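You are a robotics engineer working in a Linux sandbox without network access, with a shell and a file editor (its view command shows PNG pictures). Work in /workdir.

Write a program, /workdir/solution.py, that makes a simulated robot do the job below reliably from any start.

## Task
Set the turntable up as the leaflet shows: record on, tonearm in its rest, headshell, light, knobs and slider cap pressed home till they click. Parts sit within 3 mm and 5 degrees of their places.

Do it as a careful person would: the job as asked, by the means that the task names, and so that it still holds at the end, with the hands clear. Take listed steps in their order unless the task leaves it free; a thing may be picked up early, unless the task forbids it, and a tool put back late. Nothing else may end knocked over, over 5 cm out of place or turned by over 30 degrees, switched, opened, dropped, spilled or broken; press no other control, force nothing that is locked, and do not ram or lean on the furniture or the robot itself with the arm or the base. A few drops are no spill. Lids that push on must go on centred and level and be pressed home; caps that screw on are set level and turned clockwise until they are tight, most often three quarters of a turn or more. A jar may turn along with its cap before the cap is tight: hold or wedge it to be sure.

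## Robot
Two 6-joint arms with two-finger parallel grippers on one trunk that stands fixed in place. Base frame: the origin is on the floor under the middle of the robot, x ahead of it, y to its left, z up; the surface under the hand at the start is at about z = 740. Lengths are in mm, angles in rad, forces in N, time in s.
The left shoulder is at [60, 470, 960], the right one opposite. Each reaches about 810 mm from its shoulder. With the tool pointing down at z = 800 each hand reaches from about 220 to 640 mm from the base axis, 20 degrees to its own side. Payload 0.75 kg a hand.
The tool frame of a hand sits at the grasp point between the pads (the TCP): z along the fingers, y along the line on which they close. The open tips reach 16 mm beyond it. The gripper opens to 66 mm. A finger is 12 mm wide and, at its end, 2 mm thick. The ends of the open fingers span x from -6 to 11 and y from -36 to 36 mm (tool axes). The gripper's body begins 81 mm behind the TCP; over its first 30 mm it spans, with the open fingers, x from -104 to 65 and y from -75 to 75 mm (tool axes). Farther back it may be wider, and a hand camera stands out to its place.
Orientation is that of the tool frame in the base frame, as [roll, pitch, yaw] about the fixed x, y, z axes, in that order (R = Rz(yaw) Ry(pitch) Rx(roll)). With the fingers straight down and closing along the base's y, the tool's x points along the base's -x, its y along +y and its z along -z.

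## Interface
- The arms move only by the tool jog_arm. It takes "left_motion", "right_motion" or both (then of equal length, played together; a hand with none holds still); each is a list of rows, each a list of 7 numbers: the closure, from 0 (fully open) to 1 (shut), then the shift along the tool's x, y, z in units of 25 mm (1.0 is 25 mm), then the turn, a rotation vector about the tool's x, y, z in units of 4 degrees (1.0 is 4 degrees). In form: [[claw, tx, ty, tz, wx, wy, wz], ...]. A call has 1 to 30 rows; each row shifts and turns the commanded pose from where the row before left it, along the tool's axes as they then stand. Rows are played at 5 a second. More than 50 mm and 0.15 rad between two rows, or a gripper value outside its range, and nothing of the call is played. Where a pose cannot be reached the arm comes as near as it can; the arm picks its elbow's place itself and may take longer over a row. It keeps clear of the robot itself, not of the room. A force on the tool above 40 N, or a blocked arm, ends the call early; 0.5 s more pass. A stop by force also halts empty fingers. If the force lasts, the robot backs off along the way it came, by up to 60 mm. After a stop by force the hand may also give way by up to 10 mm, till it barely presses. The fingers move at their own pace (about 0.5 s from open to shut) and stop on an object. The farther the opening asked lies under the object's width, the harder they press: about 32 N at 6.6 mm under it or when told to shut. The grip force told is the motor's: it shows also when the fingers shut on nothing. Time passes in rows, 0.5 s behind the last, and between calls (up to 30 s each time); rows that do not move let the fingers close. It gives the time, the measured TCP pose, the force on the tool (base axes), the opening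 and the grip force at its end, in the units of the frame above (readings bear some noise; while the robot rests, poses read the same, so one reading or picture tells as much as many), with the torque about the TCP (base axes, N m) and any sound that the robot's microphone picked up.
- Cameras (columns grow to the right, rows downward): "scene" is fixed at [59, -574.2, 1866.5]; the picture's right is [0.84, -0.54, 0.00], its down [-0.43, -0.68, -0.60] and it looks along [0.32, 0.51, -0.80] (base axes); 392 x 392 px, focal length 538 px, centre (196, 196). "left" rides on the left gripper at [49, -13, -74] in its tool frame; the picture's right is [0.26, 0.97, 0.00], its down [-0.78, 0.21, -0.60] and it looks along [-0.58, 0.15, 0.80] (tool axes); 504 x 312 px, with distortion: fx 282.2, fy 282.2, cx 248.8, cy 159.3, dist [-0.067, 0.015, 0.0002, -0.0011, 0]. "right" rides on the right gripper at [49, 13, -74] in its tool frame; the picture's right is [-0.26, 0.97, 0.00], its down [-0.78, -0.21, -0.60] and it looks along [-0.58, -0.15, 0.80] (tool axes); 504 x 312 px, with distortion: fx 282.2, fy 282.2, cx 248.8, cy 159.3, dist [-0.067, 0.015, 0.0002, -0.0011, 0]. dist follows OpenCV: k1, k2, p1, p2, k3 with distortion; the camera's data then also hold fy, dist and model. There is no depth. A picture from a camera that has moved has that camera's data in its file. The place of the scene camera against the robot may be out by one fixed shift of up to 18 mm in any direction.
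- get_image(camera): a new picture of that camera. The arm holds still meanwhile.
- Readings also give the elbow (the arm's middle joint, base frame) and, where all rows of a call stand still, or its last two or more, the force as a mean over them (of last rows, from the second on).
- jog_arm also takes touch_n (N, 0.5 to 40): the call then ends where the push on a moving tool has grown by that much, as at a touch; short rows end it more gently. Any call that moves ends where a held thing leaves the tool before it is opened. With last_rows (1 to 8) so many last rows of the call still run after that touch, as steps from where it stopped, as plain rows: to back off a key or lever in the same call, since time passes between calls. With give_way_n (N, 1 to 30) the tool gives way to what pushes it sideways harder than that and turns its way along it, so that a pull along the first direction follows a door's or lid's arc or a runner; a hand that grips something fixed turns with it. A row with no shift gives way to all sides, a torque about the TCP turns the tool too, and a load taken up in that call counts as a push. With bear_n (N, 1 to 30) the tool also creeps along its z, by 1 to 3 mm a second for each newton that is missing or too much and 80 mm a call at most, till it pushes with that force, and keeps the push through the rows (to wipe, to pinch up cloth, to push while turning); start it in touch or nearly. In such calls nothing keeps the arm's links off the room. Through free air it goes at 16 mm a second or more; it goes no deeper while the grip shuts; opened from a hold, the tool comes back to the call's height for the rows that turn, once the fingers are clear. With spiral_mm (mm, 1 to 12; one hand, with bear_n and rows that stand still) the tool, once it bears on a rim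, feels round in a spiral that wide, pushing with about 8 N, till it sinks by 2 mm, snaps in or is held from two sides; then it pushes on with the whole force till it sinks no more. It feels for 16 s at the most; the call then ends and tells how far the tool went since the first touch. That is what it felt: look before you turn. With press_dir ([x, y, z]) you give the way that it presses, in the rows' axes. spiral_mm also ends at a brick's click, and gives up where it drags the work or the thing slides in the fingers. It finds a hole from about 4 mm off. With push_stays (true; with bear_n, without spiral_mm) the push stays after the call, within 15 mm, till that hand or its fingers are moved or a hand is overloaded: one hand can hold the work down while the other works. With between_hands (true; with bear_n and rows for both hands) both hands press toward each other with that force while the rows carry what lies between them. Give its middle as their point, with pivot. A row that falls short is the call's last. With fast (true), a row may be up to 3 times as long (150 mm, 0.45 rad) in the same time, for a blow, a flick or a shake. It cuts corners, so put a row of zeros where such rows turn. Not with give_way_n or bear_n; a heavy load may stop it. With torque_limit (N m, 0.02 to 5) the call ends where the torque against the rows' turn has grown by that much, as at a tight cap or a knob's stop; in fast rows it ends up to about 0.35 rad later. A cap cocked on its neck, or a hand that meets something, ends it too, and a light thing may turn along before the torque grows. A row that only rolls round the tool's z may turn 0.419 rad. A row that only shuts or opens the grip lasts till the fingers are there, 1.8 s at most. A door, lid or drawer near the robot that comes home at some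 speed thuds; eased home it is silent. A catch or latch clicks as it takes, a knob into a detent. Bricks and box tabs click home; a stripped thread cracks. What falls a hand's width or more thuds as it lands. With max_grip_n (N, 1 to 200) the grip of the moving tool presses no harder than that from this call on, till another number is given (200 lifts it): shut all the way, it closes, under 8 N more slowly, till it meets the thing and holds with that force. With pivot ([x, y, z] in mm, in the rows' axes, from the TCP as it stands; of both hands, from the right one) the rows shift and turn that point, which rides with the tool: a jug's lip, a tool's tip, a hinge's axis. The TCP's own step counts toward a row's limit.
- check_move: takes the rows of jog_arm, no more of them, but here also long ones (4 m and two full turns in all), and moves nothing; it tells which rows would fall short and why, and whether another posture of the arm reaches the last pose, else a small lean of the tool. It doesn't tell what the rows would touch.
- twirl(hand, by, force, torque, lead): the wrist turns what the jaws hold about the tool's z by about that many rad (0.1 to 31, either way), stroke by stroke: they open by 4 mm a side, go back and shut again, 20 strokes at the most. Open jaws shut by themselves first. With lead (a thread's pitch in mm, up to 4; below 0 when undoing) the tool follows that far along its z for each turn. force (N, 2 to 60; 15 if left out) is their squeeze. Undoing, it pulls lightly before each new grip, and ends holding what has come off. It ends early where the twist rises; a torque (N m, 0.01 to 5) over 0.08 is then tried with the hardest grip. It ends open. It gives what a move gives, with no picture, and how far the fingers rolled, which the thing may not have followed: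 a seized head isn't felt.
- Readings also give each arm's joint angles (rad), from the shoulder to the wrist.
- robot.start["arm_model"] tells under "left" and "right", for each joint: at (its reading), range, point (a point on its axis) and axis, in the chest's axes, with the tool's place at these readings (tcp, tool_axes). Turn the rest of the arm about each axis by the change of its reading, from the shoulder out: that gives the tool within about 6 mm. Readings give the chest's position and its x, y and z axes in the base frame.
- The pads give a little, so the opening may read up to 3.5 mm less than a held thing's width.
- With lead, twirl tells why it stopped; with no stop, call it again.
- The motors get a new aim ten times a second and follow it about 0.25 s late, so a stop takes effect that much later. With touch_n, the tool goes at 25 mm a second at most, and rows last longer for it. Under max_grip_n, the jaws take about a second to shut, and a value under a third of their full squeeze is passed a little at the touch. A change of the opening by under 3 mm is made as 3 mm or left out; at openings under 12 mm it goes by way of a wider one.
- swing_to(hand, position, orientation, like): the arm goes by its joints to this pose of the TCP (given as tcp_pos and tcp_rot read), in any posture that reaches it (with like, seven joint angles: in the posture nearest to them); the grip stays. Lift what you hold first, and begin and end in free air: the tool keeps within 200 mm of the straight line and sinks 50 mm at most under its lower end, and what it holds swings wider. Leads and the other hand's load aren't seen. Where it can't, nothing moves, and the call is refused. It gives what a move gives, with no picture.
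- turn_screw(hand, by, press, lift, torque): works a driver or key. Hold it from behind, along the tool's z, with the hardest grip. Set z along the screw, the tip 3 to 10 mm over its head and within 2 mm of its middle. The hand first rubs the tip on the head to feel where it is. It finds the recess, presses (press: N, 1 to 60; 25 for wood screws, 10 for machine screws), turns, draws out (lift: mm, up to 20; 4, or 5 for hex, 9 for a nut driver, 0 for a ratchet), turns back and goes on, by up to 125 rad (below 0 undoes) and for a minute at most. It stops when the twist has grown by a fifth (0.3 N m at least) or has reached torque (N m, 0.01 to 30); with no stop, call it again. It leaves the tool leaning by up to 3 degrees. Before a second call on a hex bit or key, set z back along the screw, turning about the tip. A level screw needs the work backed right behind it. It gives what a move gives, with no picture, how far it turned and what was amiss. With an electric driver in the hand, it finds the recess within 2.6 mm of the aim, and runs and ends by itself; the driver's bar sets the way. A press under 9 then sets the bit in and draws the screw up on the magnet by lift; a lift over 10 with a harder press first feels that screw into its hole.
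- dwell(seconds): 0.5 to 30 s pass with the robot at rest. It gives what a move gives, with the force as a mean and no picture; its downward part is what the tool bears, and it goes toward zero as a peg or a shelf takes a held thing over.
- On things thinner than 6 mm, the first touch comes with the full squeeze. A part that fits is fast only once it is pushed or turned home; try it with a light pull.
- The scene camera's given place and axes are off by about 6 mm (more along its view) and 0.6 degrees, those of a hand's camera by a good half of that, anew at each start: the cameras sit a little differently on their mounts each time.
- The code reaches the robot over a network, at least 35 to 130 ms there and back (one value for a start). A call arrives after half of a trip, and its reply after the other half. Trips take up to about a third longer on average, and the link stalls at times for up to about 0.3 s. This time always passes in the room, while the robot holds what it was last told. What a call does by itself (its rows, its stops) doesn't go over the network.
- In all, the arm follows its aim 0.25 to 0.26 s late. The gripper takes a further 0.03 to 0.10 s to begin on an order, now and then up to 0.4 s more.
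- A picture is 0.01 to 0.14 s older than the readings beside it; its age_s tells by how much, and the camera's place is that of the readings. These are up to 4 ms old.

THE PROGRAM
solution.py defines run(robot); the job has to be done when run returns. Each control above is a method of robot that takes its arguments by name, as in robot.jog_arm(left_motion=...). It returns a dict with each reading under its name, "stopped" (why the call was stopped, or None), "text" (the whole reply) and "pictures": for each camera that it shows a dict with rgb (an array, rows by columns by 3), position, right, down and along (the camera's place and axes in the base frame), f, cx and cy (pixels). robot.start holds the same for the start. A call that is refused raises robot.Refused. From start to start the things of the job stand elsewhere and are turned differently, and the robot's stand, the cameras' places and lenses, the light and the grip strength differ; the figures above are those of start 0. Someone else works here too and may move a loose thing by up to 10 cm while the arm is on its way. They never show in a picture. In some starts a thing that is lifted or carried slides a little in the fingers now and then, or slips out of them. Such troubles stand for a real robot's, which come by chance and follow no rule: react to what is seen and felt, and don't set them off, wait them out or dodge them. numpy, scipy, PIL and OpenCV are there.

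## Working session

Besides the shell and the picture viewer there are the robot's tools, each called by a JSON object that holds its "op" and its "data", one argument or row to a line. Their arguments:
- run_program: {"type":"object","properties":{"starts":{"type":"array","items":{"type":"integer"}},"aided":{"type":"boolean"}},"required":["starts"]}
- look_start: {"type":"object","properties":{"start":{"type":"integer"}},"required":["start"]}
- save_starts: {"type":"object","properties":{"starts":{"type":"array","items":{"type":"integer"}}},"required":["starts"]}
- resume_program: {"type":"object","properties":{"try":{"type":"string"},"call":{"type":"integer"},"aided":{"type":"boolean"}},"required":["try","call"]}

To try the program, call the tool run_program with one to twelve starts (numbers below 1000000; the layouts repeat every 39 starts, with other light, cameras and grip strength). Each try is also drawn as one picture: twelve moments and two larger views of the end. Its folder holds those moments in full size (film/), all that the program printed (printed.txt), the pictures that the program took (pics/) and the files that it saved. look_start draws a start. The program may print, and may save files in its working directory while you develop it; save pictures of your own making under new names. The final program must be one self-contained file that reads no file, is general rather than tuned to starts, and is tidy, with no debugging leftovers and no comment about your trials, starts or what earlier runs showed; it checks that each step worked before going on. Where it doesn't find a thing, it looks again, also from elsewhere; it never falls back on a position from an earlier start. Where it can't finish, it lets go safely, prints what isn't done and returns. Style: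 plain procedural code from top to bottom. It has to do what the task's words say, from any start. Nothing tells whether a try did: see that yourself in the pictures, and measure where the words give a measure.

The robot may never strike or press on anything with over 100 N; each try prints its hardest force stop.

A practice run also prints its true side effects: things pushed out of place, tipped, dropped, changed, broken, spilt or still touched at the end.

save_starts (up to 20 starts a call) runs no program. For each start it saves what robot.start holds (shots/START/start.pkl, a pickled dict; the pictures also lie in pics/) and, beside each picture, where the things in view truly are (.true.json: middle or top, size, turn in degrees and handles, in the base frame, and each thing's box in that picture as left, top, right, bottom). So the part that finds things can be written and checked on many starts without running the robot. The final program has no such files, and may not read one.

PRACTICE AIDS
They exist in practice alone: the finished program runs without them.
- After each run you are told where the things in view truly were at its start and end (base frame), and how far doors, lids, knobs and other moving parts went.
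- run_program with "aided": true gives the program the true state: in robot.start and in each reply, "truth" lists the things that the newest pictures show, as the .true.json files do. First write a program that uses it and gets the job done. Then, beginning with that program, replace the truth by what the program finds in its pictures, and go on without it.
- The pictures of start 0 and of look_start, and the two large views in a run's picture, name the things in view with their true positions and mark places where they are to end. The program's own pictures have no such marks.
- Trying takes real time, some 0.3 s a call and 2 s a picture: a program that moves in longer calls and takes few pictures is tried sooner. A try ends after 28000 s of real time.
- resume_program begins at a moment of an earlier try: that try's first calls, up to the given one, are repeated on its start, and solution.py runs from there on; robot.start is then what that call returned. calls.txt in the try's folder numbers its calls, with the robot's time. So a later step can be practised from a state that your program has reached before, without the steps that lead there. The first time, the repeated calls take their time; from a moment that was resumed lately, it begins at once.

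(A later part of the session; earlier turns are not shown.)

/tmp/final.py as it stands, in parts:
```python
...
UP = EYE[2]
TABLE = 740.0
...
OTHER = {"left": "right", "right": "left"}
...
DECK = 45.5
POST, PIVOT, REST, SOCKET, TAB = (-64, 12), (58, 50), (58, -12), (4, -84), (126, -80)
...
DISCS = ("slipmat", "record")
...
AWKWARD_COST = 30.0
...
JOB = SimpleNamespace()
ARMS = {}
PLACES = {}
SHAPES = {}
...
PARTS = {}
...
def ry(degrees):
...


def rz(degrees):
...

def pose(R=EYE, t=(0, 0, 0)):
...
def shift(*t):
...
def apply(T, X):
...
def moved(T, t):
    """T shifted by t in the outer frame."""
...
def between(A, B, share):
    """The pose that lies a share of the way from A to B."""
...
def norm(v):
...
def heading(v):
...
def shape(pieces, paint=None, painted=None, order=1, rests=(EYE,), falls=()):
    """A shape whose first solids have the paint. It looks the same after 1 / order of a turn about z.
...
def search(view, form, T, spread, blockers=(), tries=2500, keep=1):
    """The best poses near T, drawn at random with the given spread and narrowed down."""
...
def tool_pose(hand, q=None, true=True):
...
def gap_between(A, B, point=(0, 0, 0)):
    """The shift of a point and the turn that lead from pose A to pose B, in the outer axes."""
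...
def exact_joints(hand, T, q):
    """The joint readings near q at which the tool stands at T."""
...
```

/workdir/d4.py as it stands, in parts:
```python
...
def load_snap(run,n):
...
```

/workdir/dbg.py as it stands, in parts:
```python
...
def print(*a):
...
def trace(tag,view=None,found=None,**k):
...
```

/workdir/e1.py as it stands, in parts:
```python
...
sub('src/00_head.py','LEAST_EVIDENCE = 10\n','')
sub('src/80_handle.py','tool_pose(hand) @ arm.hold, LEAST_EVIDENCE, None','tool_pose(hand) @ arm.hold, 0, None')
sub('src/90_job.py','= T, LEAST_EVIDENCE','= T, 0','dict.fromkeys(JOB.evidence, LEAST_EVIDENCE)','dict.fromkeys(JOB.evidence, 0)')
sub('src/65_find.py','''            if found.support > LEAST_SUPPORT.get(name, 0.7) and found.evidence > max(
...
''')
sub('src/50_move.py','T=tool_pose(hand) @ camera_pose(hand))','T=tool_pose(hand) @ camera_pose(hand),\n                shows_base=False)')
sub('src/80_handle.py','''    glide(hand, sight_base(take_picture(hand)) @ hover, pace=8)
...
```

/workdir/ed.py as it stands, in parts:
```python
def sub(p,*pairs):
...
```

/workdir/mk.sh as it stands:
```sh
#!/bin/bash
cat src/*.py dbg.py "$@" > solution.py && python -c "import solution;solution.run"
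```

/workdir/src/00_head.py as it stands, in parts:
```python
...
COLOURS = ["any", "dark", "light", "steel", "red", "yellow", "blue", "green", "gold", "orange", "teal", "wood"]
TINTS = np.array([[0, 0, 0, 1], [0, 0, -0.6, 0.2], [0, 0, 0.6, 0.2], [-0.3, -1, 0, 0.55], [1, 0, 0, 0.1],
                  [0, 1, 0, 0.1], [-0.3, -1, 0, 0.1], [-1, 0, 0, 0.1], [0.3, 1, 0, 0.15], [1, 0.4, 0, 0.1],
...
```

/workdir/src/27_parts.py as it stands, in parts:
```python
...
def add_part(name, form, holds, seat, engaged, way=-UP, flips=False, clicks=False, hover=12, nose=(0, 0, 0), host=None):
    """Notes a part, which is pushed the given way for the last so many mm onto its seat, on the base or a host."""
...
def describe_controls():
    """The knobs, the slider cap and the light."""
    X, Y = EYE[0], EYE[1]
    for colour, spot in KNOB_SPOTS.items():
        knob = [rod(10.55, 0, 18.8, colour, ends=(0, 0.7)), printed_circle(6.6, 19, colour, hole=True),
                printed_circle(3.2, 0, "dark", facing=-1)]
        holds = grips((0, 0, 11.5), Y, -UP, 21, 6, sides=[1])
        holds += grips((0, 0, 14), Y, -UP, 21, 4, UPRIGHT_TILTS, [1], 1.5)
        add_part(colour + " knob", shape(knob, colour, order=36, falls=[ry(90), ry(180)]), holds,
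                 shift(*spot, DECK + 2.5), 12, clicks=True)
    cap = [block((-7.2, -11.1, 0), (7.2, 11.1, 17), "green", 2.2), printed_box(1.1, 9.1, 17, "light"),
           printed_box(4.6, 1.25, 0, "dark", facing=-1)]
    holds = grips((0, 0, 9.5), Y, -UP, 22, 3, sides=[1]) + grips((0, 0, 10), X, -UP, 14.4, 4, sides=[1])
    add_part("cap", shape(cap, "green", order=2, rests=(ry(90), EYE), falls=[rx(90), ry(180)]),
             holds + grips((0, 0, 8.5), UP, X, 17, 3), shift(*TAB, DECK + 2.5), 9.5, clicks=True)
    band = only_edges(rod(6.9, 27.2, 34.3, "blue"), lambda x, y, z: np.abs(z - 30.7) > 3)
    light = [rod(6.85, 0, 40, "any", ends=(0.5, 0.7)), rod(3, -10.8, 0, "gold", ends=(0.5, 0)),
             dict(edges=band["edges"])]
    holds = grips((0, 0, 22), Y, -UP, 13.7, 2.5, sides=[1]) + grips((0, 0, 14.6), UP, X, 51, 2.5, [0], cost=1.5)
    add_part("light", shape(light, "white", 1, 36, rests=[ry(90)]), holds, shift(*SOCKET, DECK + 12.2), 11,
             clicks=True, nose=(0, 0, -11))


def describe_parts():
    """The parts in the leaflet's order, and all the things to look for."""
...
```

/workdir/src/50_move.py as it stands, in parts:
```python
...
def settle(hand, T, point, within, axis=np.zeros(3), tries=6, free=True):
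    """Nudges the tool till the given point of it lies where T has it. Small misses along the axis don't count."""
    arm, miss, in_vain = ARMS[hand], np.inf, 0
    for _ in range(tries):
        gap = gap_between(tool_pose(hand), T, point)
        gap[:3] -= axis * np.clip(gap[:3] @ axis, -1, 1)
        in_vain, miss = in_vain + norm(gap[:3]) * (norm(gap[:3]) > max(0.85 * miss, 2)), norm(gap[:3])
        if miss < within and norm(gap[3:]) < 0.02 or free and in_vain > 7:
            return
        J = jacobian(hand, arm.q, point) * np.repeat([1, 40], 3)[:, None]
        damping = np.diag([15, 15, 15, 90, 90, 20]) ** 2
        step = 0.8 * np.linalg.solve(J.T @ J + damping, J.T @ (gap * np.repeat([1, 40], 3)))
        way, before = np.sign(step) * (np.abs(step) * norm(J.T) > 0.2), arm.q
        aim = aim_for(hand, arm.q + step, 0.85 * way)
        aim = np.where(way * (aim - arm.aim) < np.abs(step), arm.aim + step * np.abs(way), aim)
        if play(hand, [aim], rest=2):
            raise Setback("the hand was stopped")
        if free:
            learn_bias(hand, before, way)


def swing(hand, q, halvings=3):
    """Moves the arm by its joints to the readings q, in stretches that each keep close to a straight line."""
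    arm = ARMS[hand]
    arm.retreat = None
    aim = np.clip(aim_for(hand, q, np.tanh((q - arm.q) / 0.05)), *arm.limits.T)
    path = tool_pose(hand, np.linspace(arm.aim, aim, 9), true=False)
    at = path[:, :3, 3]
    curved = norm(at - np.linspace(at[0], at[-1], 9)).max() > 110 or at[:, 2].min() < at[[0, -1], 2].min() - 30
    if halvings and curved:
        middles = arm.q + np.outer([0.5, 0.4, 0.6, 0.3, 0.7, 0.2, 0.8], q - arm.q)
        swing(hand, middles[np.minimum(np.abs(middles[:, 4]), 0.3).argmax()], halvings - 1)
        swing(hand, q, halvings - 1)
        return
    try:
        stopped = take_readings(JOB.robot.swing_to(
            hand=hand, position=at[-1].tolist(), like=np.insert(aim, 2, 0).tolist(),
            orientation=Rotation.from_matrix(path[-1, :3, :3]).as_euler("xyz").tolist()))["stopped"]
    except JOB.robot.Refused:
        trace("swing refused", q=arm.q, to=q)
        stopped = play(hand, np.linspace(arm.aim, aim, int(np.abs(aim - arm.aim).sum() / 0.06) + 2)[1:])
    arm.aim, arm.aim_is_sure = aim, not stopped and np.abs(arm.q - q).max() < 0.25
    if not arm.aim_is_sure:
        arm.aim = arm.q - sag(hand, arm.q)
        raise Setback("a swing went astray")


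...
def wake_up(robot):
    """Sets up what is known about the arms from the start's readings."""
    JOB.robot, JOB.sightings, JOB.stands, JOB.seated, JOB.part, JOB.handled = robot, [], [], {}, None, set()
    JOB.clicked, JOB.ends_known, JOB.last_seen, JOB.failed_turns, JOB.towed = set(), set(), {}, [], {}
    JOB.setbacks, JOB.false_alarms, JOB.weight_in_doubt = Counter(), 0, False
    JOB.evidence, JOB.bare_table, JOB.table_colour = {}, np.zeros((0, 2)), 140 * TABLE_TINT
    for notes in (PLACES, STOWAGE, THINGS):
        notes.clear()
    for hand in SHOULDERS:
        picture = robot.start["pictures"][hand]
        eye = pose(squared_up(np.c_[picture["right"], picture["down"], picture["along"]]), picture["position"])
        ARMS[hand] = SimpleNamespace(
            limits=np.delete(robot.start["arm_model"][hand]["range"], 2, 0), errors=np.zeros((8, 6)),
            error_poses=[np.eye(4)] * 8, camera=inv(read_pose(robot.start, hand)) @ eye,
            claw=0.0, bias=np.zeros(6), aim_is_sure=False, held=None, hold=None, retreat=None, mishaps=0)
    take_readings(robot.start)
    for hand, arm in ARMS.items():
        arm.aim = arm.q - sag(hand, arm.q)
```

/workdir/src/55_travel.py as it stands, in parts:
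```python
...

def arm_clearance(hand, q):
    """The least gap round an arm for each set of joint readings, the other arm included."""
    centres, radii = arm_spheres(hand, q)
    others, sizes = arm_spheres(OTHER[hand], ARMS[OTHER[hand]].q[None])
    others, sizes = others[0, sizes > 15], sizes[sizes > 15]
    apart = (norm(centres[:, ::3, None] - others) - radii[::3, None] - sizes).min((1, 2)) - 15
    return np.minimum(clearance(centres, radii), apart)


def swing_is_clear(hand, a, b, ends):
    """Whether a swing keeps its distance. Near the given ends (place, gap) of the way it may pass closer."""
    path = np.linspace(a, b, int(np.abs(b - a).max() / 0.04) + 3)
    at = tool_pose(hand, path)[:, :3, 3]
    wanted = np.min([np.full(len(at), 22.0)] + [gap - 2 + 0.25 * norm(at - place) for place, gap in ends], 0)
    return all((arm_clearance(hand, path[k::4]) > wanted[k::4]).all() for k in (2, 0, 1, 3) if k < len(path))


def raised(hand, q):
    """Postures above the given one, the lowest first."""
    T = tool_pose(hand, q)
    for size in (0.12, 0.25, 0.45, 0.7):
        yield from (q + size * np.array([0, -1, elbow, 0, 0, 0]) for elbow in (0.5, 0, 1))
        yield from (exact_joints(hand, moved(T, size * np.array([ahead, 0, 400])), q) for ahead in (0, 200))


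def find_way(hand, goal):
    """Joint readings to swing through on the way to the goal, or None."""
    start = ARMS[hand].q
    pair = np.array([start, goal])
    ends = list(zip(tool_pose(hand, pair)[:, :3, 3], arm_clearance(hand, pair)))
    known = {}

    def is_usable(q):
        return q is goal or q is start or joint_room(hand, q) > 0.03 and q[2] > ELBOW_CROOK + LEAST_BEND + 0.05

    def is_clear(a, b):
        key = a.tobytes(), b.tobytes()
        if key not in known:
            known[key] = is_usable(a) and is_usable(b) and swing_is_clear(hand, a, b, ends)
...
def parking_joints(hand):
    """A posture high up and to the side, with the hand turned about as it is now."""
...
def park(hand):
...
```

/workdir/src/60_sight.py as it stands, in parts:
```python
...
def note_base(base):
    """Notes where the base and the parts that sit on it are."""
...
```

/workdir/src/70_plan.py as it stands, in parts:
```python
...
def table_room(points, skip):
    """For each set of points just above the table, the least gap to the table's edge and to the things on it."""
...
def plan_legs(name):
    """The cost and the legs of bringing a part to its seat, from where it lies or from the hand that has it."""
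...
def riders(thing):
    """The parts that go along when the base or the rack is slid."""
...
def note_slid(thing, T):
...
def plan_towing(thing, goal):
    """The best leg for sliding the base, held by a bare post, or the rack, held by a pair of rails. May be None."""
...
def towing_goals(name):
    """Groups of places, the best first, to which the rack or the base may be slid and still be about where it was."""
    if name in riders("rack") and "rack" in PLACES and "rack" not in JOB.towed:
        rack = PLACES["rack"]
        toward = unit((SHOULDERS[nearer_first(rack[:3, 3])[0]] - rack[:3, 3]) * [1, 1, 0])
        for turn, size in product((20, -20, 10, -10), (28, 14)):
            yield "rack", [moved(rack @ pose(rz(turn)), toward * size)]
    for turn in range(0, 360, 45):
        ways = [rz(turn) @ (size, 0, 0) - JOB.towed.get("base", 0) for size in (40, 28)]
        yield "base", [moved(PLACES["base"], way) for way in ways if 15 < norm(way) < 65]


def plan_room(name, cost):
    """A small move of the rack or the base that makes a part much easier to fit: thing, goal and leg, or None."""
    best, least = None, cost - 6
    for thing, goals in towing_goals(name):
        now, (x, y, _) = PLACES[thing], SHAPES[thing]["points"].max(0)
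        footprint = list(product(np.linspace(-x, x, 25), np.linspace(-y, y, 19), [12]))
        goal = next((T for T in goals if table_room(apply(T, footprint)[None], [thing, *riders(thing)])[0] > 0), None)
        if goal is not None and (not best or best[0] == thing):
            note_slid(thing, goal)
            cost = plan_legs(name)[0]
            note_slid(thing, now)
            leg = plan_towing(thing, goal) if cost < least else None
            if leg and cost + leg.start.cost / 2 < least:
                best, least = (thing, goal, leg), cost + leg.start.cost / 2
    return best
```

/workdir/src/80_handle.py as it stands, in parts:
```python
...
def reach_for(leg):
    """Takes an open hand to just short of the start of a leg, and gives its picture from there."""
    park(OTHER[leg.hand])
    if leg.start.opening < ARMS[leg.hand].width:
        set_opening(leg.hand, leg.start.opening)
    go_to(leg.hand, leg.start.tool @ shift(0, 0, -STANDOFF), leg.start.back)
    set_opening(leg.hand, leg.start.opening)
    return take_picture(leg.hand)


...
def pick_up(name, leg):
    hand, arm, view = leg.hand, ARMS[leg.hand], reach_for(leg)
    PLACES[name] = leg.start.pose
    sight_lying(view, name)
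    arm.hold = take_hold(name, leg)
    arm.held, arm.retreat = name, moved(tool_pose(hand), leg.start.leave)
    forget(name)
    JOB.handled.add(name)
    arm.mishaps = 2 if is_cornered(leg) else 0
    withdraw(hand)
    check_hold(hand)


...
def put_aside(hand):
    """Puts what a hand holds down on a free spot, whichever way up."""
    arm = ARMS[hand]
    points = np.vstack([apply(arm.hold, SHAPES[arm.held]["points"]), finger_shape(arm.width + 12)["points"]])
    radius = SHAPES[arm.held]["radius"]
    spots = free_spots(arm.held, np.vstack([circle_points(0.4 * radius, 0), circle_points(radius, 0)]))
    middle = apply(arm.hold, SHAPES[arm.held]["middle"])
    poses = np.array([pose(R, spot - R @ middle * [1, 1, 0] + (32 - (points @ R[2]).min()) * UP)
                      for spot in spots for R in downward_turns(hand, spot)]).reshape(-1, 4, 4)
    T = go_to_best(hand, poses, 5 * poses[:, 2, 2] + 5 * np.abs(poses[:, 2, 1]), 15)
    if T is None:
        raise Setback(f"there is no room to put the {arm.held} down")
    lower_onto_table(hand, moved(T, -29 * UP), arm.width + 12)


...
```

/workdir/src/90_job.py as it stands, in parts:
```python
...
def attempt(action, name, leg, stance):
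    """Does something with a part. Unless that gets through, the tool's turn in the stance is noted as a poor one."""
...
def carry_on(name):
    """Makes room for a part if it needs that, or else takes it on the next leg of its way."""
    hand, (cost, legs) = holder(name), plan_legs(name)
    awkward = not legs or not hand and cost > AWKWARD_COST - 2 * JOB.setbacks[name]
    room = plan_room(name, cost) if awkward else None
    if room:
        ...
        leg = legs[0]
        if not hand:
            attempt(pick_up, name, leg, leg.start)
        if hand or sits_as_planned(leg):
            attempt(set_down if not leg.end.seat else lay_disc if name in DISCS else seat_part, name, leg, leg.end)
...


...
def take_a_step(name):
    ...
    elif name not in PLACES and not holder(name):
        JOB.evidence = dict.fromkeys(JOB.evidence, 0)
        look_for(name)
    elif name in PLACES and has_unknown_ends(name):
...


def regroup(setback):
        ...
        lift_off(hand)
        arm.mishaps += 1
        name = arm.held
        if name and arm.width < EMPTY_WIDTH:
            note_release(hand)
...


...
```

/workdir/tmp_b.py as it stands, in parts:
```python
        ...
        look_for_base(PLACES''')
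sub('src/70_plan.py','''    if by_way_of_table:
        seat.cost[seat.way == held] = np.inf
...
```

View /workdir/v/a.png

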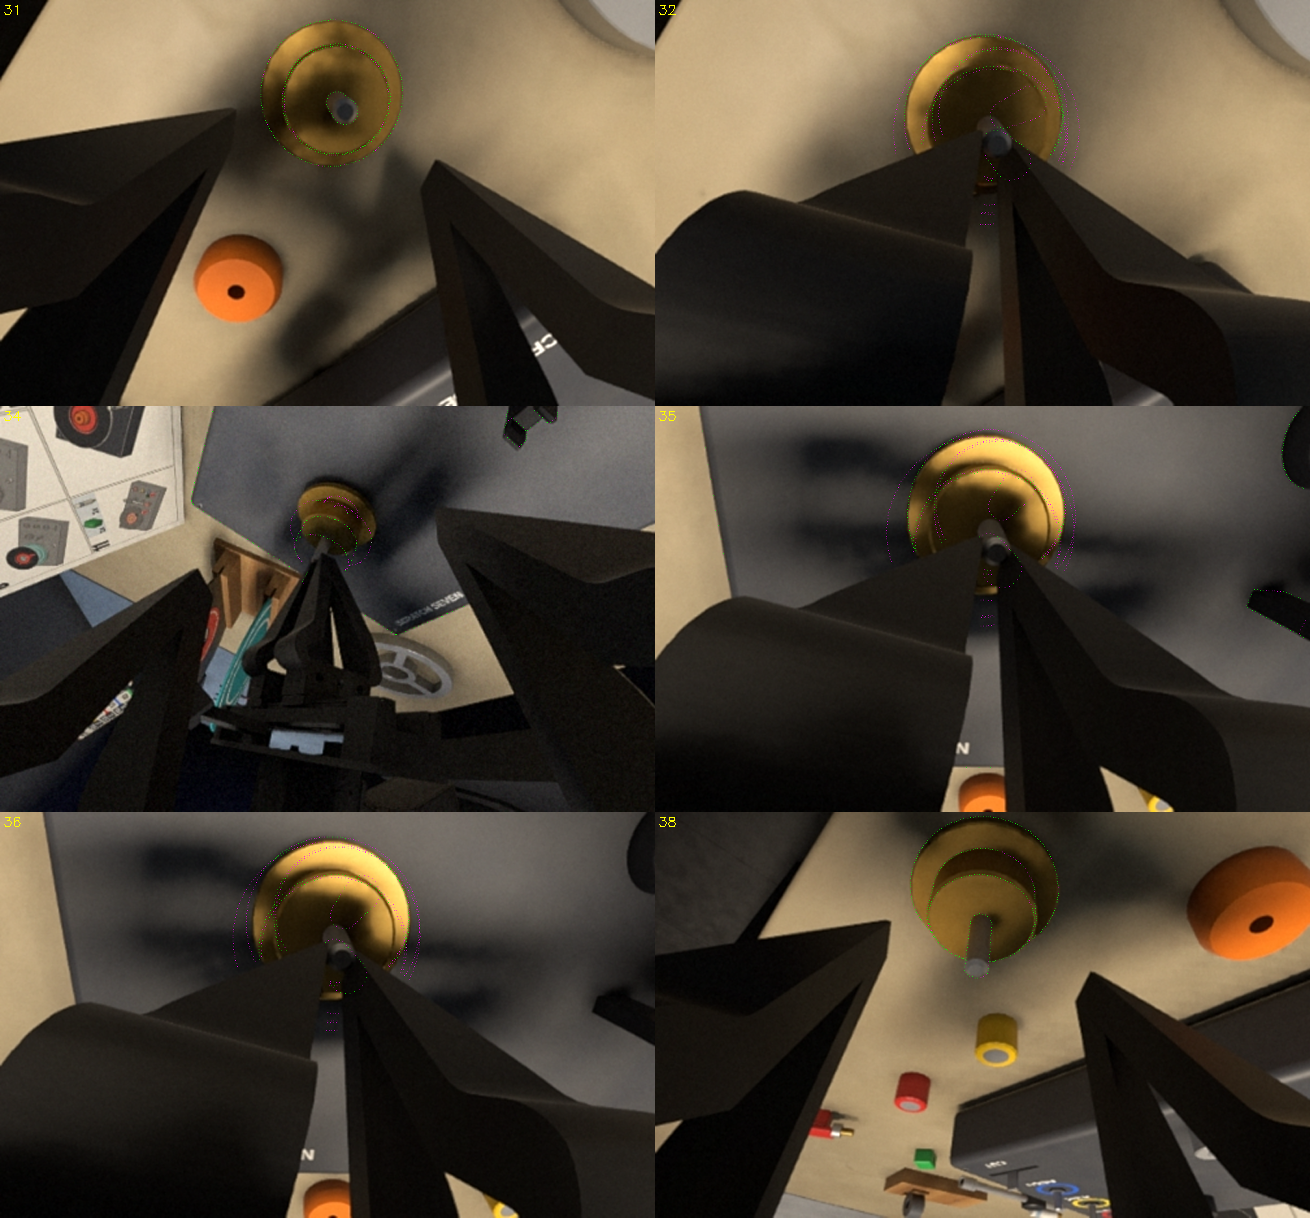

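```bash
cd /workdir && python - <<'E'
import glob,re,numpy as np
for tag in ('settled','close'):
    v=[]
    for f in glob.glob('runs/04[2-7]*/log.txt'):
        for l in open(f):
            m=re.search(tag+r' miss \[(.*?)\]',l)
            if m:
                x=np.array(m[1].split(),float);v.append(np.linalg.norm(x[:3]))
    v=np.array(v);print(tag,len(v),[ (t,round((v>t).mean(),3)) for t in (1,1.3,1.6,2,2.5,3,4)])
E
python - <<'E'
import pickle,numpy as np,glob
np.set_printoptions(precision=2,suppress=True,linewidth=200)
import re
for f in sorted(glob.glob('/workdir/runs/04[4-7]*/log.txt')):
    for l in open(f):
        m=re.search(r'refused q \[(.*?)\] to \[(.*?)\]',l)
        if m:
            a,b=(np.array(m[k].split(),float) for k in (1,2))
            if a[4]*b[4]>0.02: print(f[14:28],l.strip()[:110])
E
```

```text
settled 727 [(1, np.float64(0.377)), (1.3, np.float64(0.05)), (1.6, np.float64(0.029)), (2, np.float64(0.022)), (2.5, np.float64(0.018)), (3, np.float64(0.014)), (4, np.float64(0.008))]
close 639 [(1, np.float64(0.34)), (1.3, np.float64(0.164)), (1.6, np.float64(0.063)), (2, np.float64(0.042)), (2.5, np.float64(0.039)), (3, np.float64(0.031)), (4, np.float64(0.017))]
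044_start209/l 258  404 swing refused q [0.4 0.7 1.1 0.2 1.5 0.6] to [1.1 1.1 0.4 -0.4 1.6 -1.6]
044_start209/l 404  661 swing refused q [0.4 -0.5 2.2 -1.1 1.1 -2.1] to [-0.1 -1.2 2.1 0.0 1.4 -2.1]
044_start211/l 372  589 swing refused q [1.0 0.6 1.8 0.8 0.4 1.9] to [0.9 0.6 0.8 -0.4 1.1 -2.2]
044_start211/l 396  655 swing refused q [0.9 0.5 1.6 0.0 0.7 2.6] to [0.9 0.6 1.5 0.0 0.7 2.6]
044_start211/l 421  696 swing refused q [0.2 -0.2 1.8 -0.9 1.4 -1.6] to [-0.1 -1.2 2.1 0.0 1.4 -2.1]
044_start212/l 109  172 swing refused q [0.2 -0.3 1.9 -0.7 1.4 0.6] to [-0.1 -1.2 2.1 0.0 1.4 0.1]
044_start212/l 230  406 swing refused q [0.5 0.5 1.2 0.0 1.5 1.9] to [0.6 0.1 1.9 -0.0 0.2 0.2]
044_start212/l 524  902 swing refused q [0.3 0.3 2.2 1.3 0.8 0.8] to [-0.1 -0.4 2.9 0.2 0.6 -0.6]
044_start212/l 546  946 swing refused q [0.2 0.4 2.2 -0.2 1.0 -0.2] to [0.5 0.4 1.8 1.2 1.2 -2.2]
044_start213/l 527  864 swing refused q [0.4 -0.1 2.0 0.8 1.1 0.8] to [0.8 0.4 2.3 1.6 0.8 -0.9]
044_start219/l 106  160 swing refused q [1.1 0.6 1.7 -0.7 0.7 -1.6] to [0.7 0.1 1.4 0.3 0.8 2.6]
044_start219/l 280  457 swing refused q [0.1 0.8 0.7 0.5 1.4 1.9] to [0.4 0.5 1.4 0.2 0.2 0.2]
044_start220/l 289  455 swing refused q [0.6 0.8 0.7 -0.0 1.5 -2.6] to [1.2 0.7 1.0 0.1 1.3 2.1]
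044_start220/l 405  642 swing refused q [0.8 0.3 1.4 0.1 0.9 -0.4] to [0.7 0.8 1.0 -0.3 1.0 -2.4]
044_start220/l 433  701 swing refused q [1.1 0.7 1.2 -0.2 0.9 -2.7] to [1.1 0.9 0.9 -0.2 0.9 -2.7]
044_start220/l 461  743 swing refused q [0.8 0.7 1.2 -0.3 0.9 -2.3] to [0.3 0.1 1.5 -0.2 1.2 -2.3]
044_start220/l 680 1075 swing refused q [0.3 0.5 1.5 0.9 0.7 1.4] to [0.7 0.8 1.2 0.9 0.4 -1.2]
045_start225/l 108  162 swing refused q [1.2 1.0 1.1 -0.8 0.5 -2.0] to [0.9 0.8 1.1 -0.3 0.5 0.4]
045_start225/l 111  176 swing refused q [0.9 0.8 1.1 -0.2 0.5 0.4] to [0.6 0.9 1.0 0.3 0.5 2.8]
045_start225/l 222  369 swing refused q [0.5 0.6 1.6 1.1 0.8 1.1] to [1.0 0.9 1.2 -0.0 0.4 -0.5]
045_start225/l 349  615 swing refused q [0.1 0.8 0.8 0.5 1.4 1.8] to [0.4 0.3 1.5 0.3 0.4 0.1]
045_start225/l 511  913 swing refused q [1.0 0.7 1.9 0.1 -0.4 -0.2] to [0.4 0.9 0.9 -2.4 -0.5 -0.2]
045_start226/l 256  421 swing refused q [0.6 0.1 2.2 1.1 0.6 0.8] to [0.6 0.3 2.1 1.1 0.6 0.8]
045_start226/l 259  425 swing refused q [0.6 0.3 2.1 1.1 0.6 0.8] to [0.6 0.3 2.1 1.1 0.6 0.8]
045_start227/l 836 1495 swing refused q [0.8 0.6 1.6 0.9 0.7 1.5] to [0.7 0.7 1.4 0.8 1.0 1.3]
045_start228/l 770 1328 swing refused q [1.1 1.0 1.0 0.2 0.5 2.9] to [1.1 1.1 0.7 -0.0 0.9 1.1]
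047_start231/l 165  257 swing refused q [0.1 0.4 0.9 0.5 1.7 1.5] to [0.3 0.2 1.4 -0.0 0.3 0.1]
047_start231/l 428  738 swing refused q [0.9 0.6 1.5 0.2 0.5 2.7] to [0.8 0.8 1.4 0.2 0.6 2.7]
047_start233/l 306  528 swing refused q [0.9 0.7 1.1 0.1 0.8 -0.1] to [0.7 0.9 0.8 -0.3 1.0 -2.4]
047_start233/l 632 1105 swing refused q [0.5 1.0 1.0 -0.2 0.5 -2.7] to [0.9 0.6 1.2 0.9 0.4 -0.9]
047_start241/l 367  592 swing refused q [0.6 -0.2 2.0 0.4 1.1 0.5] to [0.9 1.1 0.6 -0.5 1.2 -2.2]
047_start241/l 390  650 swing refused q [1.1 0.4 1.7 -0.3 0.8 -2.2] to [1.1 0.7 1.4 -0.3 0.8 -2.2]
047_start241/l 507  840 swing refused q [1.2 1.0 1.0 0.3 0.7 2.6] to [1.0 0.6 1.3 0.0 0.7 -0.0]
047_start241/l 510  856 swing refused q [1.0 0.6 1.3 -0.0 0.7 -0.0] to [0.8 0.6 1.4 -0.3 0.6 -2.6]
047_start241/l 651 1085 swing refused q [0.5 0.8 1.3 1.1 0.7 -1.6] to [0.7 0.6 1.4 -0.0 0.7 -0.0]
047_start241/l 653 1098 swing refused q [0.7 0.6 1.4 -0.0 0.7 -0.0] to [0.9 0.7 1.4 -1.2 0.7 1.6]
047_start242/l 559  911 swing refused q [0.5 0.4 2.0 -0.6 -0.2 1.6] to [0.5 0.6 2.0 -1.4 -0.9 0.5]
047_start243/l 346  532 swing refused q [0.7 -0.2 2.1 0.5 1.0 -1.8] to [1.0 0.6 1.6 -0.2 0.6 -2.8]
047_start244/l 572  989 swing refused q [1.1 0.8 1.3 -0.3 0.5 -2.7] to [0.6 0.3 1.2 0.1 0.7 2.7]
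```

```bash
cd /workdir && cat d4.py; grep SNAP runs/047_start241/log.txt; cat > m1.py <<'E'
from d4 import *
import time,sys,re
n=[int(l.split()[1]) for l in open('runs/047_start241/log.txt') if l.startswith('SNAP') and 'headshell' in l][0]
load_snap('47_241',n);describe_parts()
print({k:(v[:3,3].round(),round(heading(v[:3,0]))) for k,v in PLACES.items() if k in('leaflet','base','rack','tray')})
note_base(pose(rz(100),[536,-18,TABLE]))
lean=lambda T:np.degrees(np.arccos(-T[2,2]))
def show(c,L): return '%.0f '%c+'+'.join('%s%.0f/%.0f'%(l.hand[0].upper(),lean(l.start.tool),lean(l.end.tool)) for l in L)
print(show(*plan_legs('headshell')))
now=PLACES['base'];x,y,_=SHAPES['base']['points'].max(0)
footprint = list(product(np.linspace(-x, x, 25), np.linspace(-y, y, 19), [12]))
print('room now',table_room(apply(now, footprint)[None], ['base', *riders('base')]))
for size in (28,40,48):
  for turn in range(0,360,45):
    goal=moved(now,rz(turn)@(size,0,0));room=table_room(apply(goal, footprint)[None], ['base', *riders('base')])[0]
    note_slid('base',goal);r=show(*plan_legs('headshell'));note_slid('base',now)
    leg=plan_towing('base',goal)
    print(size,turn,'room %.0f'%room,r,leg and '%.1f'%leg.start.cost)
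E
python m1.py
```

```text
from d3 import *
exec(open('truthmap.py').read())
TRUTH={}
def load_snap(run,n):
    n,A,J,P,T=pickle.load(open(rundir(run)+'/snap%d.pkl'%n,'rb'));vars(JOB).update(J);PLACES.clear();PLACES.update(P);TRUTH.update(T)
    for h,a in A.items(): ARMS[h]=SimpleNamespace(**a)
    if not PARTS: SHAPES['base']=base_shape();SHAPES['hand']=hand_shape();JOB.false_alarms=0;SHAPES.update(bystander_shapes());describe_parts()
def why(hand,q):
    c,r=arm_spheres(hand,q[None]);o={'floor/trunk':clearance(c,r,list(PLACES))[0]}
    for k in PLACES: o[k]=clearance(c,r,[j for j in PLACES if j!=k],table=False)[0]
    o['all']=arm_clearance(hand,q[None])[0]
    return {k:round(float(v),1) for k,v in o.items() if v<25}
SNAP 88 hub
SNAP 116 platter
SNAP 162 slipmat
SNAP 198 adapter
SNAP 235 record
SNAP 276 tonearm
SNAP 307 counterweight
SNAP 356 headshell
SNAP 415 red knob
SNAP 459 yellow knob
SNAP 494 blue knob
SNAP 536 cap
SNAP 601 light
{'base': (array([477., -79., 740.]), 93), 'leaflet': (array([782.,   9., 741.]), -86), 'tray': (array([ 538., -358.,  740.]), -92), 'rack': (array([548., 238., 740.]), -98)}
inf 
room now [-0.33]
28 0 room -7 inf  5.9
28 45 room -8 inf  3.7
28 90 room -9 27 R0/0+L45/45 6.1
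28 135 room -10 15 R0/0+L30/30 0.8
28 180 room -3 27 R0/0+L45/45 5.5
28 225 room 15 inf  3.1
28 270 room 20 inf  6.3
28 315 room 1 inf  1.1
40 0 room -9 inf  5.9
40 45 room -10 inf  5.4
40 90 room -8 15 R0/0+L30/30 6.1
40 135 room -10 14 R0/0+L30/30 0.8
40 180 room -3 15 R0/0+L30/30 5.5
40 225 room 23 inf  3.1
40 270 room 21 inf  6.3
40 315 room -5 inf  1.3
48 0 room -9 inf  6.0
48 45 room -9 inf  5.7
48 90 room -10 14 R0/0+L30/30 6.1
48 135 room -10 14 R0/0+L30/30 0.8
48 180 room -2 14 R0/0+L30/30 5.5
48 225 room 30 inf  3.1
48 270 room 21 inf  6.4
48 315 room -9 inf  1.3
```

```bash
cd /workdir && ls -d runs/* | sed 's/_start.*//' | uniq -c | tr '\n' ' '; echo; grep -H MOVED runs/0{3,4}*/log.txt | python -c "
import sys,re,numpy as np
seen=set()
for l in sys.stdin:
    m=re.match(r'runs/(\S+)/log.txt:\s+MOVED (\d+) (.*?) \[(.*?)\]',l)
    d=np.array(m[4].split(),float)
    if np.linalg.norm(d[:2])>18 and abs(d[2])<3 and (m[1],m[3]) not in seen: seen.add((m[1],m[3]));print(m[1],m[2],m[3],d,l.split(']')[1].strip())
"
```

```text
      1 runs/030       1 runs/031       1 runs/032       1 runs/033       2 runs/034       4 runs/035       2 runs/036      10 runs/037       8 runs/038      12 runs/039       2 runs/040      12 runs/041      12 runs/042      12 runs/043      12 runs/044       6 runs/045      12 runs/046       8 runs/047 
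037_start53 95 target light [-54. -77.   0.] turn -60 tilt 90
038_start44 85 spindle hub [50. 11.  0.] turn 2 tilt 0
039_start104 288 record rack [33.  0.  0.] turn 4 tilt 0
039_start113 110 platter [-20.  33.   1.] turn 0 tilt 0
039_start88 253 record rack [29. -5.  0.] turn 0 tilt 0
039_start97 750 slider cap [17. -7. -1.] turn 3 tilt 0
039_start97 754 tonearm [19. -3.  0.] turn 3 tilt 90
039_start97 754 counterweight [19.  0.  0.] turn 3 tilt 90
039_start97 754 headshell [20. -7.  0.] turn 3 tilt 91
039_start97 754 red knob [22.  0.  0.] turn 3 tilt 0
039_start97 754 blue knob [23. -5.  1.] turn 3 tilt 0
039_start97 768 yellow knob [88. -9.  0.] turn 12 tilt 0
041_start127 213 slipmat [16. 23.  0.] turn -5 tilt 88
041_start127 213 vinyl record [19. 15.  0.] turn -5 tilt 89
041_start127 213 record rack [14. 18.  0.] turn -5 tilt 0
041_start141 498 blue knob [10. 52.  1.] turn 9 tilt 0
041_start142 86 turntable base [52. 83.  0.] turn 0 tilt 0
042_start127 82 turntable base [23. 19.  0.] turn 0 tilt 0
042_start138 112 platter [98. 16.  0.] turn 0 tilt 0
042_start141 598 slider cap [-10. -17.   0.] turn 7 tilt 90
042_start152 455 yellow knob [-27.  89.  -1.] turn 3 tilt 0
042_start204 116 platter [-12.  79.   0.] turn -1 tilt 0
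042_start205 535 blue knob [-26.  35.   0.] turn -3 tilt 0
043_start127 466 red knob [-39.  89.   0.] turn -4 tilt 0
043_start152 105 platter [-1. 54.  0.] turn -1 tilt 0
043_start212 79 turntable base [-4. 52.  0.] turn 0 tilt 0
044_start211 113 platter [-4. 20.  1.] turn 1 tilt 0
044_start219 397 headshell [ 29. -41.   0.] turn 1 tilt 90
044_start221 82 turntable base [-6. 49.  0.] turn 0 tilt 0
045_start228 71 spindle hub [-28.  25.   0.] turn -5 tilt 0
047_start241 419 red knob [-12.  16.   1.] turn -1 tilt 0
```

```bash
cd /workdir && cat p4.py; echo ------; cat d3.py; echo -----; cat truthmap.py; ls *.py | tr '\n' ' '
```

```text
# p4.py RUN_START snapN part : why no plan
from d4 import *
import sys
src=open('p2.py').read();exec(src[src.index('def diag'):src.index("if __name__")])
run,n,name=sys.argv[1],int(sys.argv[2]),sys.argv[3]
load_snap(run,n);part=PARTS[name];lift=UP*(42 if name in DISCS else 22)
for k,T in PLACES.items():
    t=TRUTH.get(NAMES.get(k))
    print(k,apply(T,SHAPES[k]['middle']).round(),'%.0f'%heading(T[:3,0]),T[:3,2].round(2),t and (t['centre'],t['yaw']))
diag(name,make_stop(name,part.holds,lying_poses(name),lift,askew=True),'start')
diag(name,make_stop(name,part.holds,seat_poses(name),PLACES["base"][:3, :3] @ part.way * -(part.engaged + part.hover), seat=True),'seat')
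------
import pickle,json,glob,time,sys
exec(''.join(open(f).read() for f in sorted(glob.glob('src/*.py'))))
from show import rundir,sheet
np.set_printoptions(precision=2,suppress=True,linewidth=200)
exec('def draw'+open('d2.py').read().split('def draw')[1])
def trace(*a,**k): pass
def getrun(run=None):
    LOG,A,JOB.sightings,JOB.stands=pickle.load(open(rundir(run)+'/log.pkl','rb'))[:4]
    for h,a in A.items(): ARMS[h]=SimpleNamespace(**a)
    V=[v for t,v in LOG if t=='view']
    for v in V: v['image']=v['rgb'].astype(np.float32)
    return V,[v for t,v in LOG if t=='call']
def crop_at(v,X,half,out=300,im=None,k=1):
    u=project(v,apply(inv(v['T']),X));im=v['rgb'][:,:,::-1].copy() if im is None else im
    M=np.array([[1,0,-((u[0]+.5)*k-half*k)],[0,1,-((u[1]+.5)*k-half*k)]])*out/(2*half*k)
    return cv2.warpAffine(im,M,(out,out),flags=cv2.INTER_CUBIC)
-----
NAMES={'hub':'spindle hub','platter':'platter','slipmat':'slipmat','adapter':'single adapter','record':'vinyl record','tonearm':'tonearm','counterweight':'counterweight','headshell':'headshell','red knob':'red knob','yellow knob':'yellow knob','blue knob':'blue knob','cap':'slider cap','light':'target light','rack':'record rack','tray':'parts block','leaflet':'leaflet','base':'turntable base'}
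def true_pose(name,t):
    y=t['yaw'];c=np.array(t['centre']);R=rz(y)
    if name in('base','rack','tray','leaflet'): return pose(R,[c[0],c[1],TABLE])
    if name=='platter': R=rz(y+30)
    if t['tilt']>45:
        if name in('slipmat','record','counterweight'): R=rz(y)@rx(90)
        if name=='cap': R=rz(y+90)@rx(90)@rz(90)
        if name=='light': R=rz(y+90)@rx(90)
    m=SHAPES[name]['middle']*([0,1,1] if name=='headshell' else 1)
    T=pose(R,c-R@m)
    low=apply(T,SHAPES[name]['points'])[:,2].min()
    if abs(low-TABLE)<2: T[2,3]+=TABLE-low
    return T
aided.py an1.py an10.py an11.py an12.py an13.py an14.py an15.py an16.py an17.py an2.py an20.py an21.py an3.py an4.py an5.py an6.py an7.py an8.py an9.py arm0.py ba.py basem.py build.py cl.py d2.py d3.py d4.py dbg.py dev.py drop.py e1.py e2.py e3.py e4.py e5.py e6.py e7.py ed.py explib.py f1.py f2.py f3.py fing.py fm.py g1.py g2.py g3.py g4.py head.py kin.py m0.py m1.py m2.py m3.py m4.py m5.py m6.py p0.py p0s.py p1.py p2.py p3.py p4.py q1.py q2.py q3.py q4.py q5.py q6.py q7.py rec.py s1.py s10.py s11.py s9.py sheet.py show.py solution.py summ.py sv.py sv2.py t1.py t2.py t3.py t4.py tmp_a.py tmp_b.py truthmap.py xl.py 
```

```bash
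cd /workdir && python - <<'E'
from ed import *
sub('src/90_job.py','''        arm.mishaps += 1
        name = arm.held
''','''        arm.mishaps += 1 + (abs(arm.width - arm.grip) > 3)
        name = arm.held
''','''        JOB.evidence = dict.fromkeys(JOB.evidence, 0)
''','''        JOB.evidence = {thing: min(evidence, 40) * (thing not in PARTS) for thing, evidence in JOB.evidence.items()}
''','''        if not hand:
            attempt(pick_up, name, leg, leg.start)
''','''        park(OTHER[leg.hand])
        if not hand:
            attempt(pick_up, name, leg, leg.start)
''')
sub('src/80_handle.py','''    arm.held, arm.retreat = name, moved(tool_pose(hand), leg.start.leave)
''','''    arm.held, arm.grip, arm.retreat = name, arm.width, moved(tool_pose(hand), leg.start.leave)
''','''    """Puts what a hand holds down on a free spot, whichever way up."""
    arm = ARMS[hand]
''','''    """Puts what a hand holds down on a free spot, whichever way up."""
    arm = ARMS[hand]
    with suppress(Setback):
        park(OTHER[hand])
''')
sub('src/50_move.py','held=None, hold=None, retreat=None, mishaps=0)','held=None, hold=None, grip=0, retreat=None, mishaps=0)',
'''    except JOB.robot.Refused:
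        trace("swing refused", q=arm.q, to=q)
''','''    except JOB.robot.Refused:
        trace("swing refused", q=arm.q, to=q, why=__import__("sys").exc_info()[1])
''','''    for _ in range(tries):
        gap = gap_between(tool_pose(hand), T, point)
''','''    for tried in range(tries):
        gap = gap_between(tool_pose(hand), T, point)
''','''        if miss < within and norm(gap[3:]) < 0.02 or free and in_vain > 7:
''','''        if miss < within * max(1, 2 * tried / tries) and norm(gap[3:]) < 0.02 or free and in_vain > 7:
''')
sub('src/55_travel.py','''    others, sizes = others[0, sizes > 15], sizes[sizes > 15]
''','''    telling = (sizes > 15) | (np.arange(len(sizes)) % 11 == 0)
    others, sizes = others[0, telling], sizes[telling]
''','''    """Whether a swing keeps its distance. Near the given ends (place, gap) of the way it may pass closer."""
    path = np.linspace(a, b, int(np.abs(b - a).max() / 0.04) + 3)
    at = tool_pose(hand, path)[:, :3, 3]
    wanted = np.min([np.full(len(at), 22.0)] + [gap - 2 + 0.25 * norm(at - place) for place, gap in ends], 0)
''','''    """Whether a swing keeps its distance. Near the given ends (pose, gap) of the way it may pass closer."""
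    path = np.linspace(a, b, int(np.abs(b - a).max() / 0.04) + 3)
    poses, wanted = tool_pose(hand, path), np.full(len(path), 22.0)
    for end, gap in ends:
        away = norm(((poses - end)[:, :3] * [25, 25, 25, 1]).reshape(len(path), -1))
        wanted = np.minimum(wanted, gap - 2 + 0.25 * away)
''','''    ends = list(zip(tool_pose(hand, pair)[:, :3, 3], arm_clearance(hand, pair)))
''','''    ends = list(zip(tool_pose(hand, pair), arm_clearance(hand, pair)))
''')
sub('src/27_parts.py','''    add_part("light", shape(light, "white", 1, 36, rests=[ry(90)]), holds, shift(*SOCKET, DECK + 12.2), 11,
             clicks=True, nose=(0, 0, -11))''','''    add_part("light", shape(light, "white", 1, 36, rests=[ry(90)], falls=[ry(180)]), holds,
             shift(*SOCKET, DECK + 12.2), 11, clicks=True, nose=(0, 0, -11))''')
sub('src/70_plan.py','''    for turn in range(0, 360, 45):
        ways =''','''    for turn in range(JOB.setbacks[name] % 3 * 15, 360, 45):
        ways =''','''        goal = next((T for T in goals if table_room(apply(T, footprint)[None], [thing, *riders(thing)])[0] > 0), None)
''','''        rooms = (table_room(apply(T, footprint)[None], [thing, *riders(thing)])[0] for T in goals)
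        goal = next((T for T, room in zip(goals, rooms) if room > -min(2 * JOB.setbacks[name], 6)), None)
''')
E
cat > bm.py <<'E'
# base moved at random: is there a plan for every part?
from d4 import *
import time,sys,re,os
lean=lambda T:np.degrees(np.arccos(-T[2,2]))
runs={}
for d in sorted(glob.glob('runs/04[1-7]_start*')):
    if os.path.exists(d+'/log.txt'):
        m=re.search(r'SNAP (\d+) hub',open(d+'/log.txt').read())
        if m and 'MOVED' not in open(d+'/log.txt').read()[:m.start()]: runs[int(d.split('start')[1])%39]=(d[6:8]+'_'+d.split('start')[1],int(m[1]))
part,seed=int(sys.argv[1]),int(sys.argv[2]);only=[int(x) for x in sys.argv[3:]]
for lay in only or sorted(runs)[part::2]:
    run,n=runs[lay];rng=np.random.default_rng(seed*100+lay);load_snap(run,n);JOB.setbacks=Counter();JOB.towed={};JOB.seated={};JOB.handled=set();JOB.failed_turns=[]
    for a in ARMS.values(): a.grip=0
    x,y,_=SHAPES['base']['points'].max(0);fp=list(product(np.linspace(-x,x,33),np.linspace(-y,y,23),[8]));B=PLACES['base']
    for k in range(300):
        d=rz(rng.uniform(0,360))@(rng.uniform(40,100) if k<200 else rng.uniform(15,60),0,0);T=moved(B@pose(rz(rng.uniform(-5,5))),d)
        if min(table_room(apply(between(B,T,s),fp)[None],['base'])[0] for s in (0.5,1))>-4: break
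    else: print(lay,'no move',flush=True);continue
    note_base(T);o=[];t=time.process_time()
    for name in PARTS:
        JOB.part=name
        if name not in PLACES: o.append(name+' unseen');JOB.seated[name]=PARTS[name].seat;continue
        for _ in range(12):
            cost,legs=plan_legs(name)
            room=plan_room(name,cost) if not legs or cost>AWKWARD_COST-2*JOB.setbacks[name] else None
            if room:
                way=(room[1]-PLACES[room[0]])[:3,3];note_slid(room[0],room[1]);JOB.towed[room[0]]=JOB.towed.get(room[0],0)+way;o.append('tow %s for %s'%(room[0],name))
            elif legs:
                if cost>26 or JOB.setbacks[name]: o.append('%s %.0f (%d)'%(name,cost,JOB.setbacks[name]))
                break
            else:
                JOB.setbacks[name]+=1
                if JOB.setbacks[name]>5: o.append('FAIL '+name);break
        JOB.seated[name]=PARTS[name].seat;JOB.evidence.pop(name,None);note_base(PLACES['base'])
    print(lay,run,B[:2,3].round(),d[:2].round(),'%.0f'%heading(T[:3,0]),'%.0fs'%(time.process_time()-t),'; '.join(o),flush=True)
E
./mk.sh; export OMP_NUM_THREADS=1 OPENBLAS_NUM_THREADS=1; (python bm.py 0 1 > bm0.txt 2>&1 &) ; (python bm.py 1 1 > bm1.txt 2>&1 &); sleep 560; cat bm0.txt bm1.txt
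```

```text
0 47_234 [442.  22.] [-37.  28.] -91 9s 
6 42_201 [534. -32.] [42. -5.] -90 5s 
8 47_242 [499.  30.] [-37. -27.] -92 6s 
10 47_244 [540.  70.] [-24.  47.] -86 12s 
12 43_207 [410. -76.] [44.  5.] -90 17s 
14 44_209 [471. -41.] [38. 31.] 87 12s headshell 28 (0)
16 44_211 [479. -35.] [33. 23.] 90 10s headshell 27 (0)
18 44_213 [443. 117.] [ 57. -14.] -91 5s 
20 43_215 [417. 127.] [-18. -36.] -86 17s tow base for tonearm
22 44_217 [444.   9.] [-43.  11.] -90 14s 
24 44_219 [532. -36.] [13. 39.] -91 7s tow rack for record
26 44_221 [580.  12.] [-12.  45.] -85 19s tow rack for record; tow base for counterweight; counterweight 11 (1)
28 44_223 [431.  28.] [-37.  25.] -83 6s 
30 45_225 [608. -45.] [-43.  13.] -89 7s tow rack for record
32 45_227 [444.  11.] [-21.  43.] -90 6s 
34 45_229 [403.  17.] [ 69. -14.] -96 7s 
36 47_231 [537. -26.] [31. 32.] -94 11s tow rack for record
38 47_233 [548. 122.] [-30. -40.] -102 8s tow rack for record
5 42_200 [556.  21.] [-64.  -3.] 93 11s 
7 47_241 [481. -79.] [45. 12.] 95 21s tow base for headshell
9 47_243 [439.  14.] [61. 50.] -84 14s 
11 43_206 [535. 141.] [29. 41.] -87 11s 
13 43_208 [419. -35.] [-34.  22.] -90 18s 
15 43_210 [543. -19.] [ 17. -36.] -95 17s tow base for tonearm
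17 44_212 [442. -78.] [ 35. -35.] -89 5s 
19 43_214 [423.  -8.] [ 17. -43.] -88 75s tow base for tonearm; tow base for light; light 39 (0)
21 44_216 [500.  19.] [-32. -27.] -87 11s tow base for tonearm
23 44_218 [425.  34.] [20. 46.] -89 7s 
25 44_220 [447.  52.] [20. 42.] 95 42s tow base for slipmat
27 44_222 [406. -21.] [-23. -42.] -91 116s tow base for tonearm; tow base for light
29 45_224 [518. -32.] [-40.  36.] -80 7s 
31 45_226 [492.  12.] [-57.  22.] -98 7s 
33 45_228 [587. -48.] [18. 75.] -95 8s tow rack for record; tow base for counterweight
35 43_152 [565.  55.] [53. -4.] -94 145s tow rack for record; tow base for tonearm; FAIL counterweight; FAIL headshell; FAIL red knob; FAIL yellow knob; FAIL blue knob; FAIL cap; FAIL light
37 47_232 [473. 118.] [43. 54.] -85 12s 
```

```bash
cd /workdir && cat > fw.py <<'E'
# find_way along the planned legs, with and without the turn term
from d4 import *
import time,sys,re,os
runs={}
for d in sorted(glob.glob('runs/04[1-7]_start*')):
    if os.path.exists(d+'/log.txt'):
        m=re.search(r'SNAP (\d+) hub',open(d+'/log.txt').read())
        if m and 'MOVED' not in open(d+'/log.txt').read()[:m.start()]: runs[int(d.split('start')[1])%39]=(d[6:8]+'_'+d.split('start')[1],int(m[1]))
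new=swing_is_clear
exec(open('src/55_travel.py').read().split('def raised')[0].split('def arm_clearance')[1].split('\n\n\n')[1].replace('[25, 25, 25, 1]','[0, 0, 0, 1]').replace('swing_is_clear','old'))
tot=Counter()
def go(hand,goal,tag):
    global swing_is_clear
    r=[]
    for f in (old,new):
        swing_is_clear=f;w=find_way(hand,goal);r.append(w and len(w))
    tot[tuple(r)]+=1
    if r[1] is None: print(lay,name,tag,r,flush=True)
    ARMS[hand].q=goal
for lay in sorted(runs)[int(sys.argv[1])::2]:
    run,n=runs[lay];load_snap(run,n);JOB.setbacks=Counter();JOB.towed={};JOB.seated={};JOB.handled=set();JOB.failed_turns=[]
    for name in PARTS:
        JOB.part=name
        if name in PLACES:
            cost,legs=plan_legs(name)
            for leg in legs:
                h,a=leg.hand,ARMS[leg.hand]
                go(OTHER[h],parking_joints(OTHER[h]),'park')
                a.width=min(a.width,leg.start.opening);PLACES[name]=leg.start.pose
                go(h,leg.start.back,'reach')
                a.q=leg.start.away;a.held=name;a.hold=leg.start.hold;a.width=leg.width;del PLACES[name]
                T=moved(leg.end.tool,leg.end.leave)
                if leg.end.seat: T=moved(T,25*UP) if name in DISCS else T@shift(0,0,-25)
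                go(h,exact_joints(h,T,leg.end.away),'carry')
                a.held=None;a.q=leg.end.back;a.width=leg.end.opening;PLACES[name]=leg.end.pose if name not in DISCS else PLACES['base']@PARTS[name].seat
        JOB.seated[name]=PARTS[name].seat;JOB.evidence.pop(name,None);note_base(PLACES['base'])
print(tot)
E
export OMP_NUM_THREADS=1 OPENBLAS_NUM_THREADS=1; (python fw.py 0 > bm0.txt 2>&1 &) ; timeout 560 python fw.py 1 > bm1.txt 2>&1; sleep 15; cat bm0.txt bm1.txt
```

```text
Counter({(2, 2): 383, (1, 1): 329, (3, 3): 17})
Counter({(2, 2): 378, (1, 1): 304, (3, 3): 14})
```

```bash
cd /workdir && ./mk.sh
```

```text
(no output)
```

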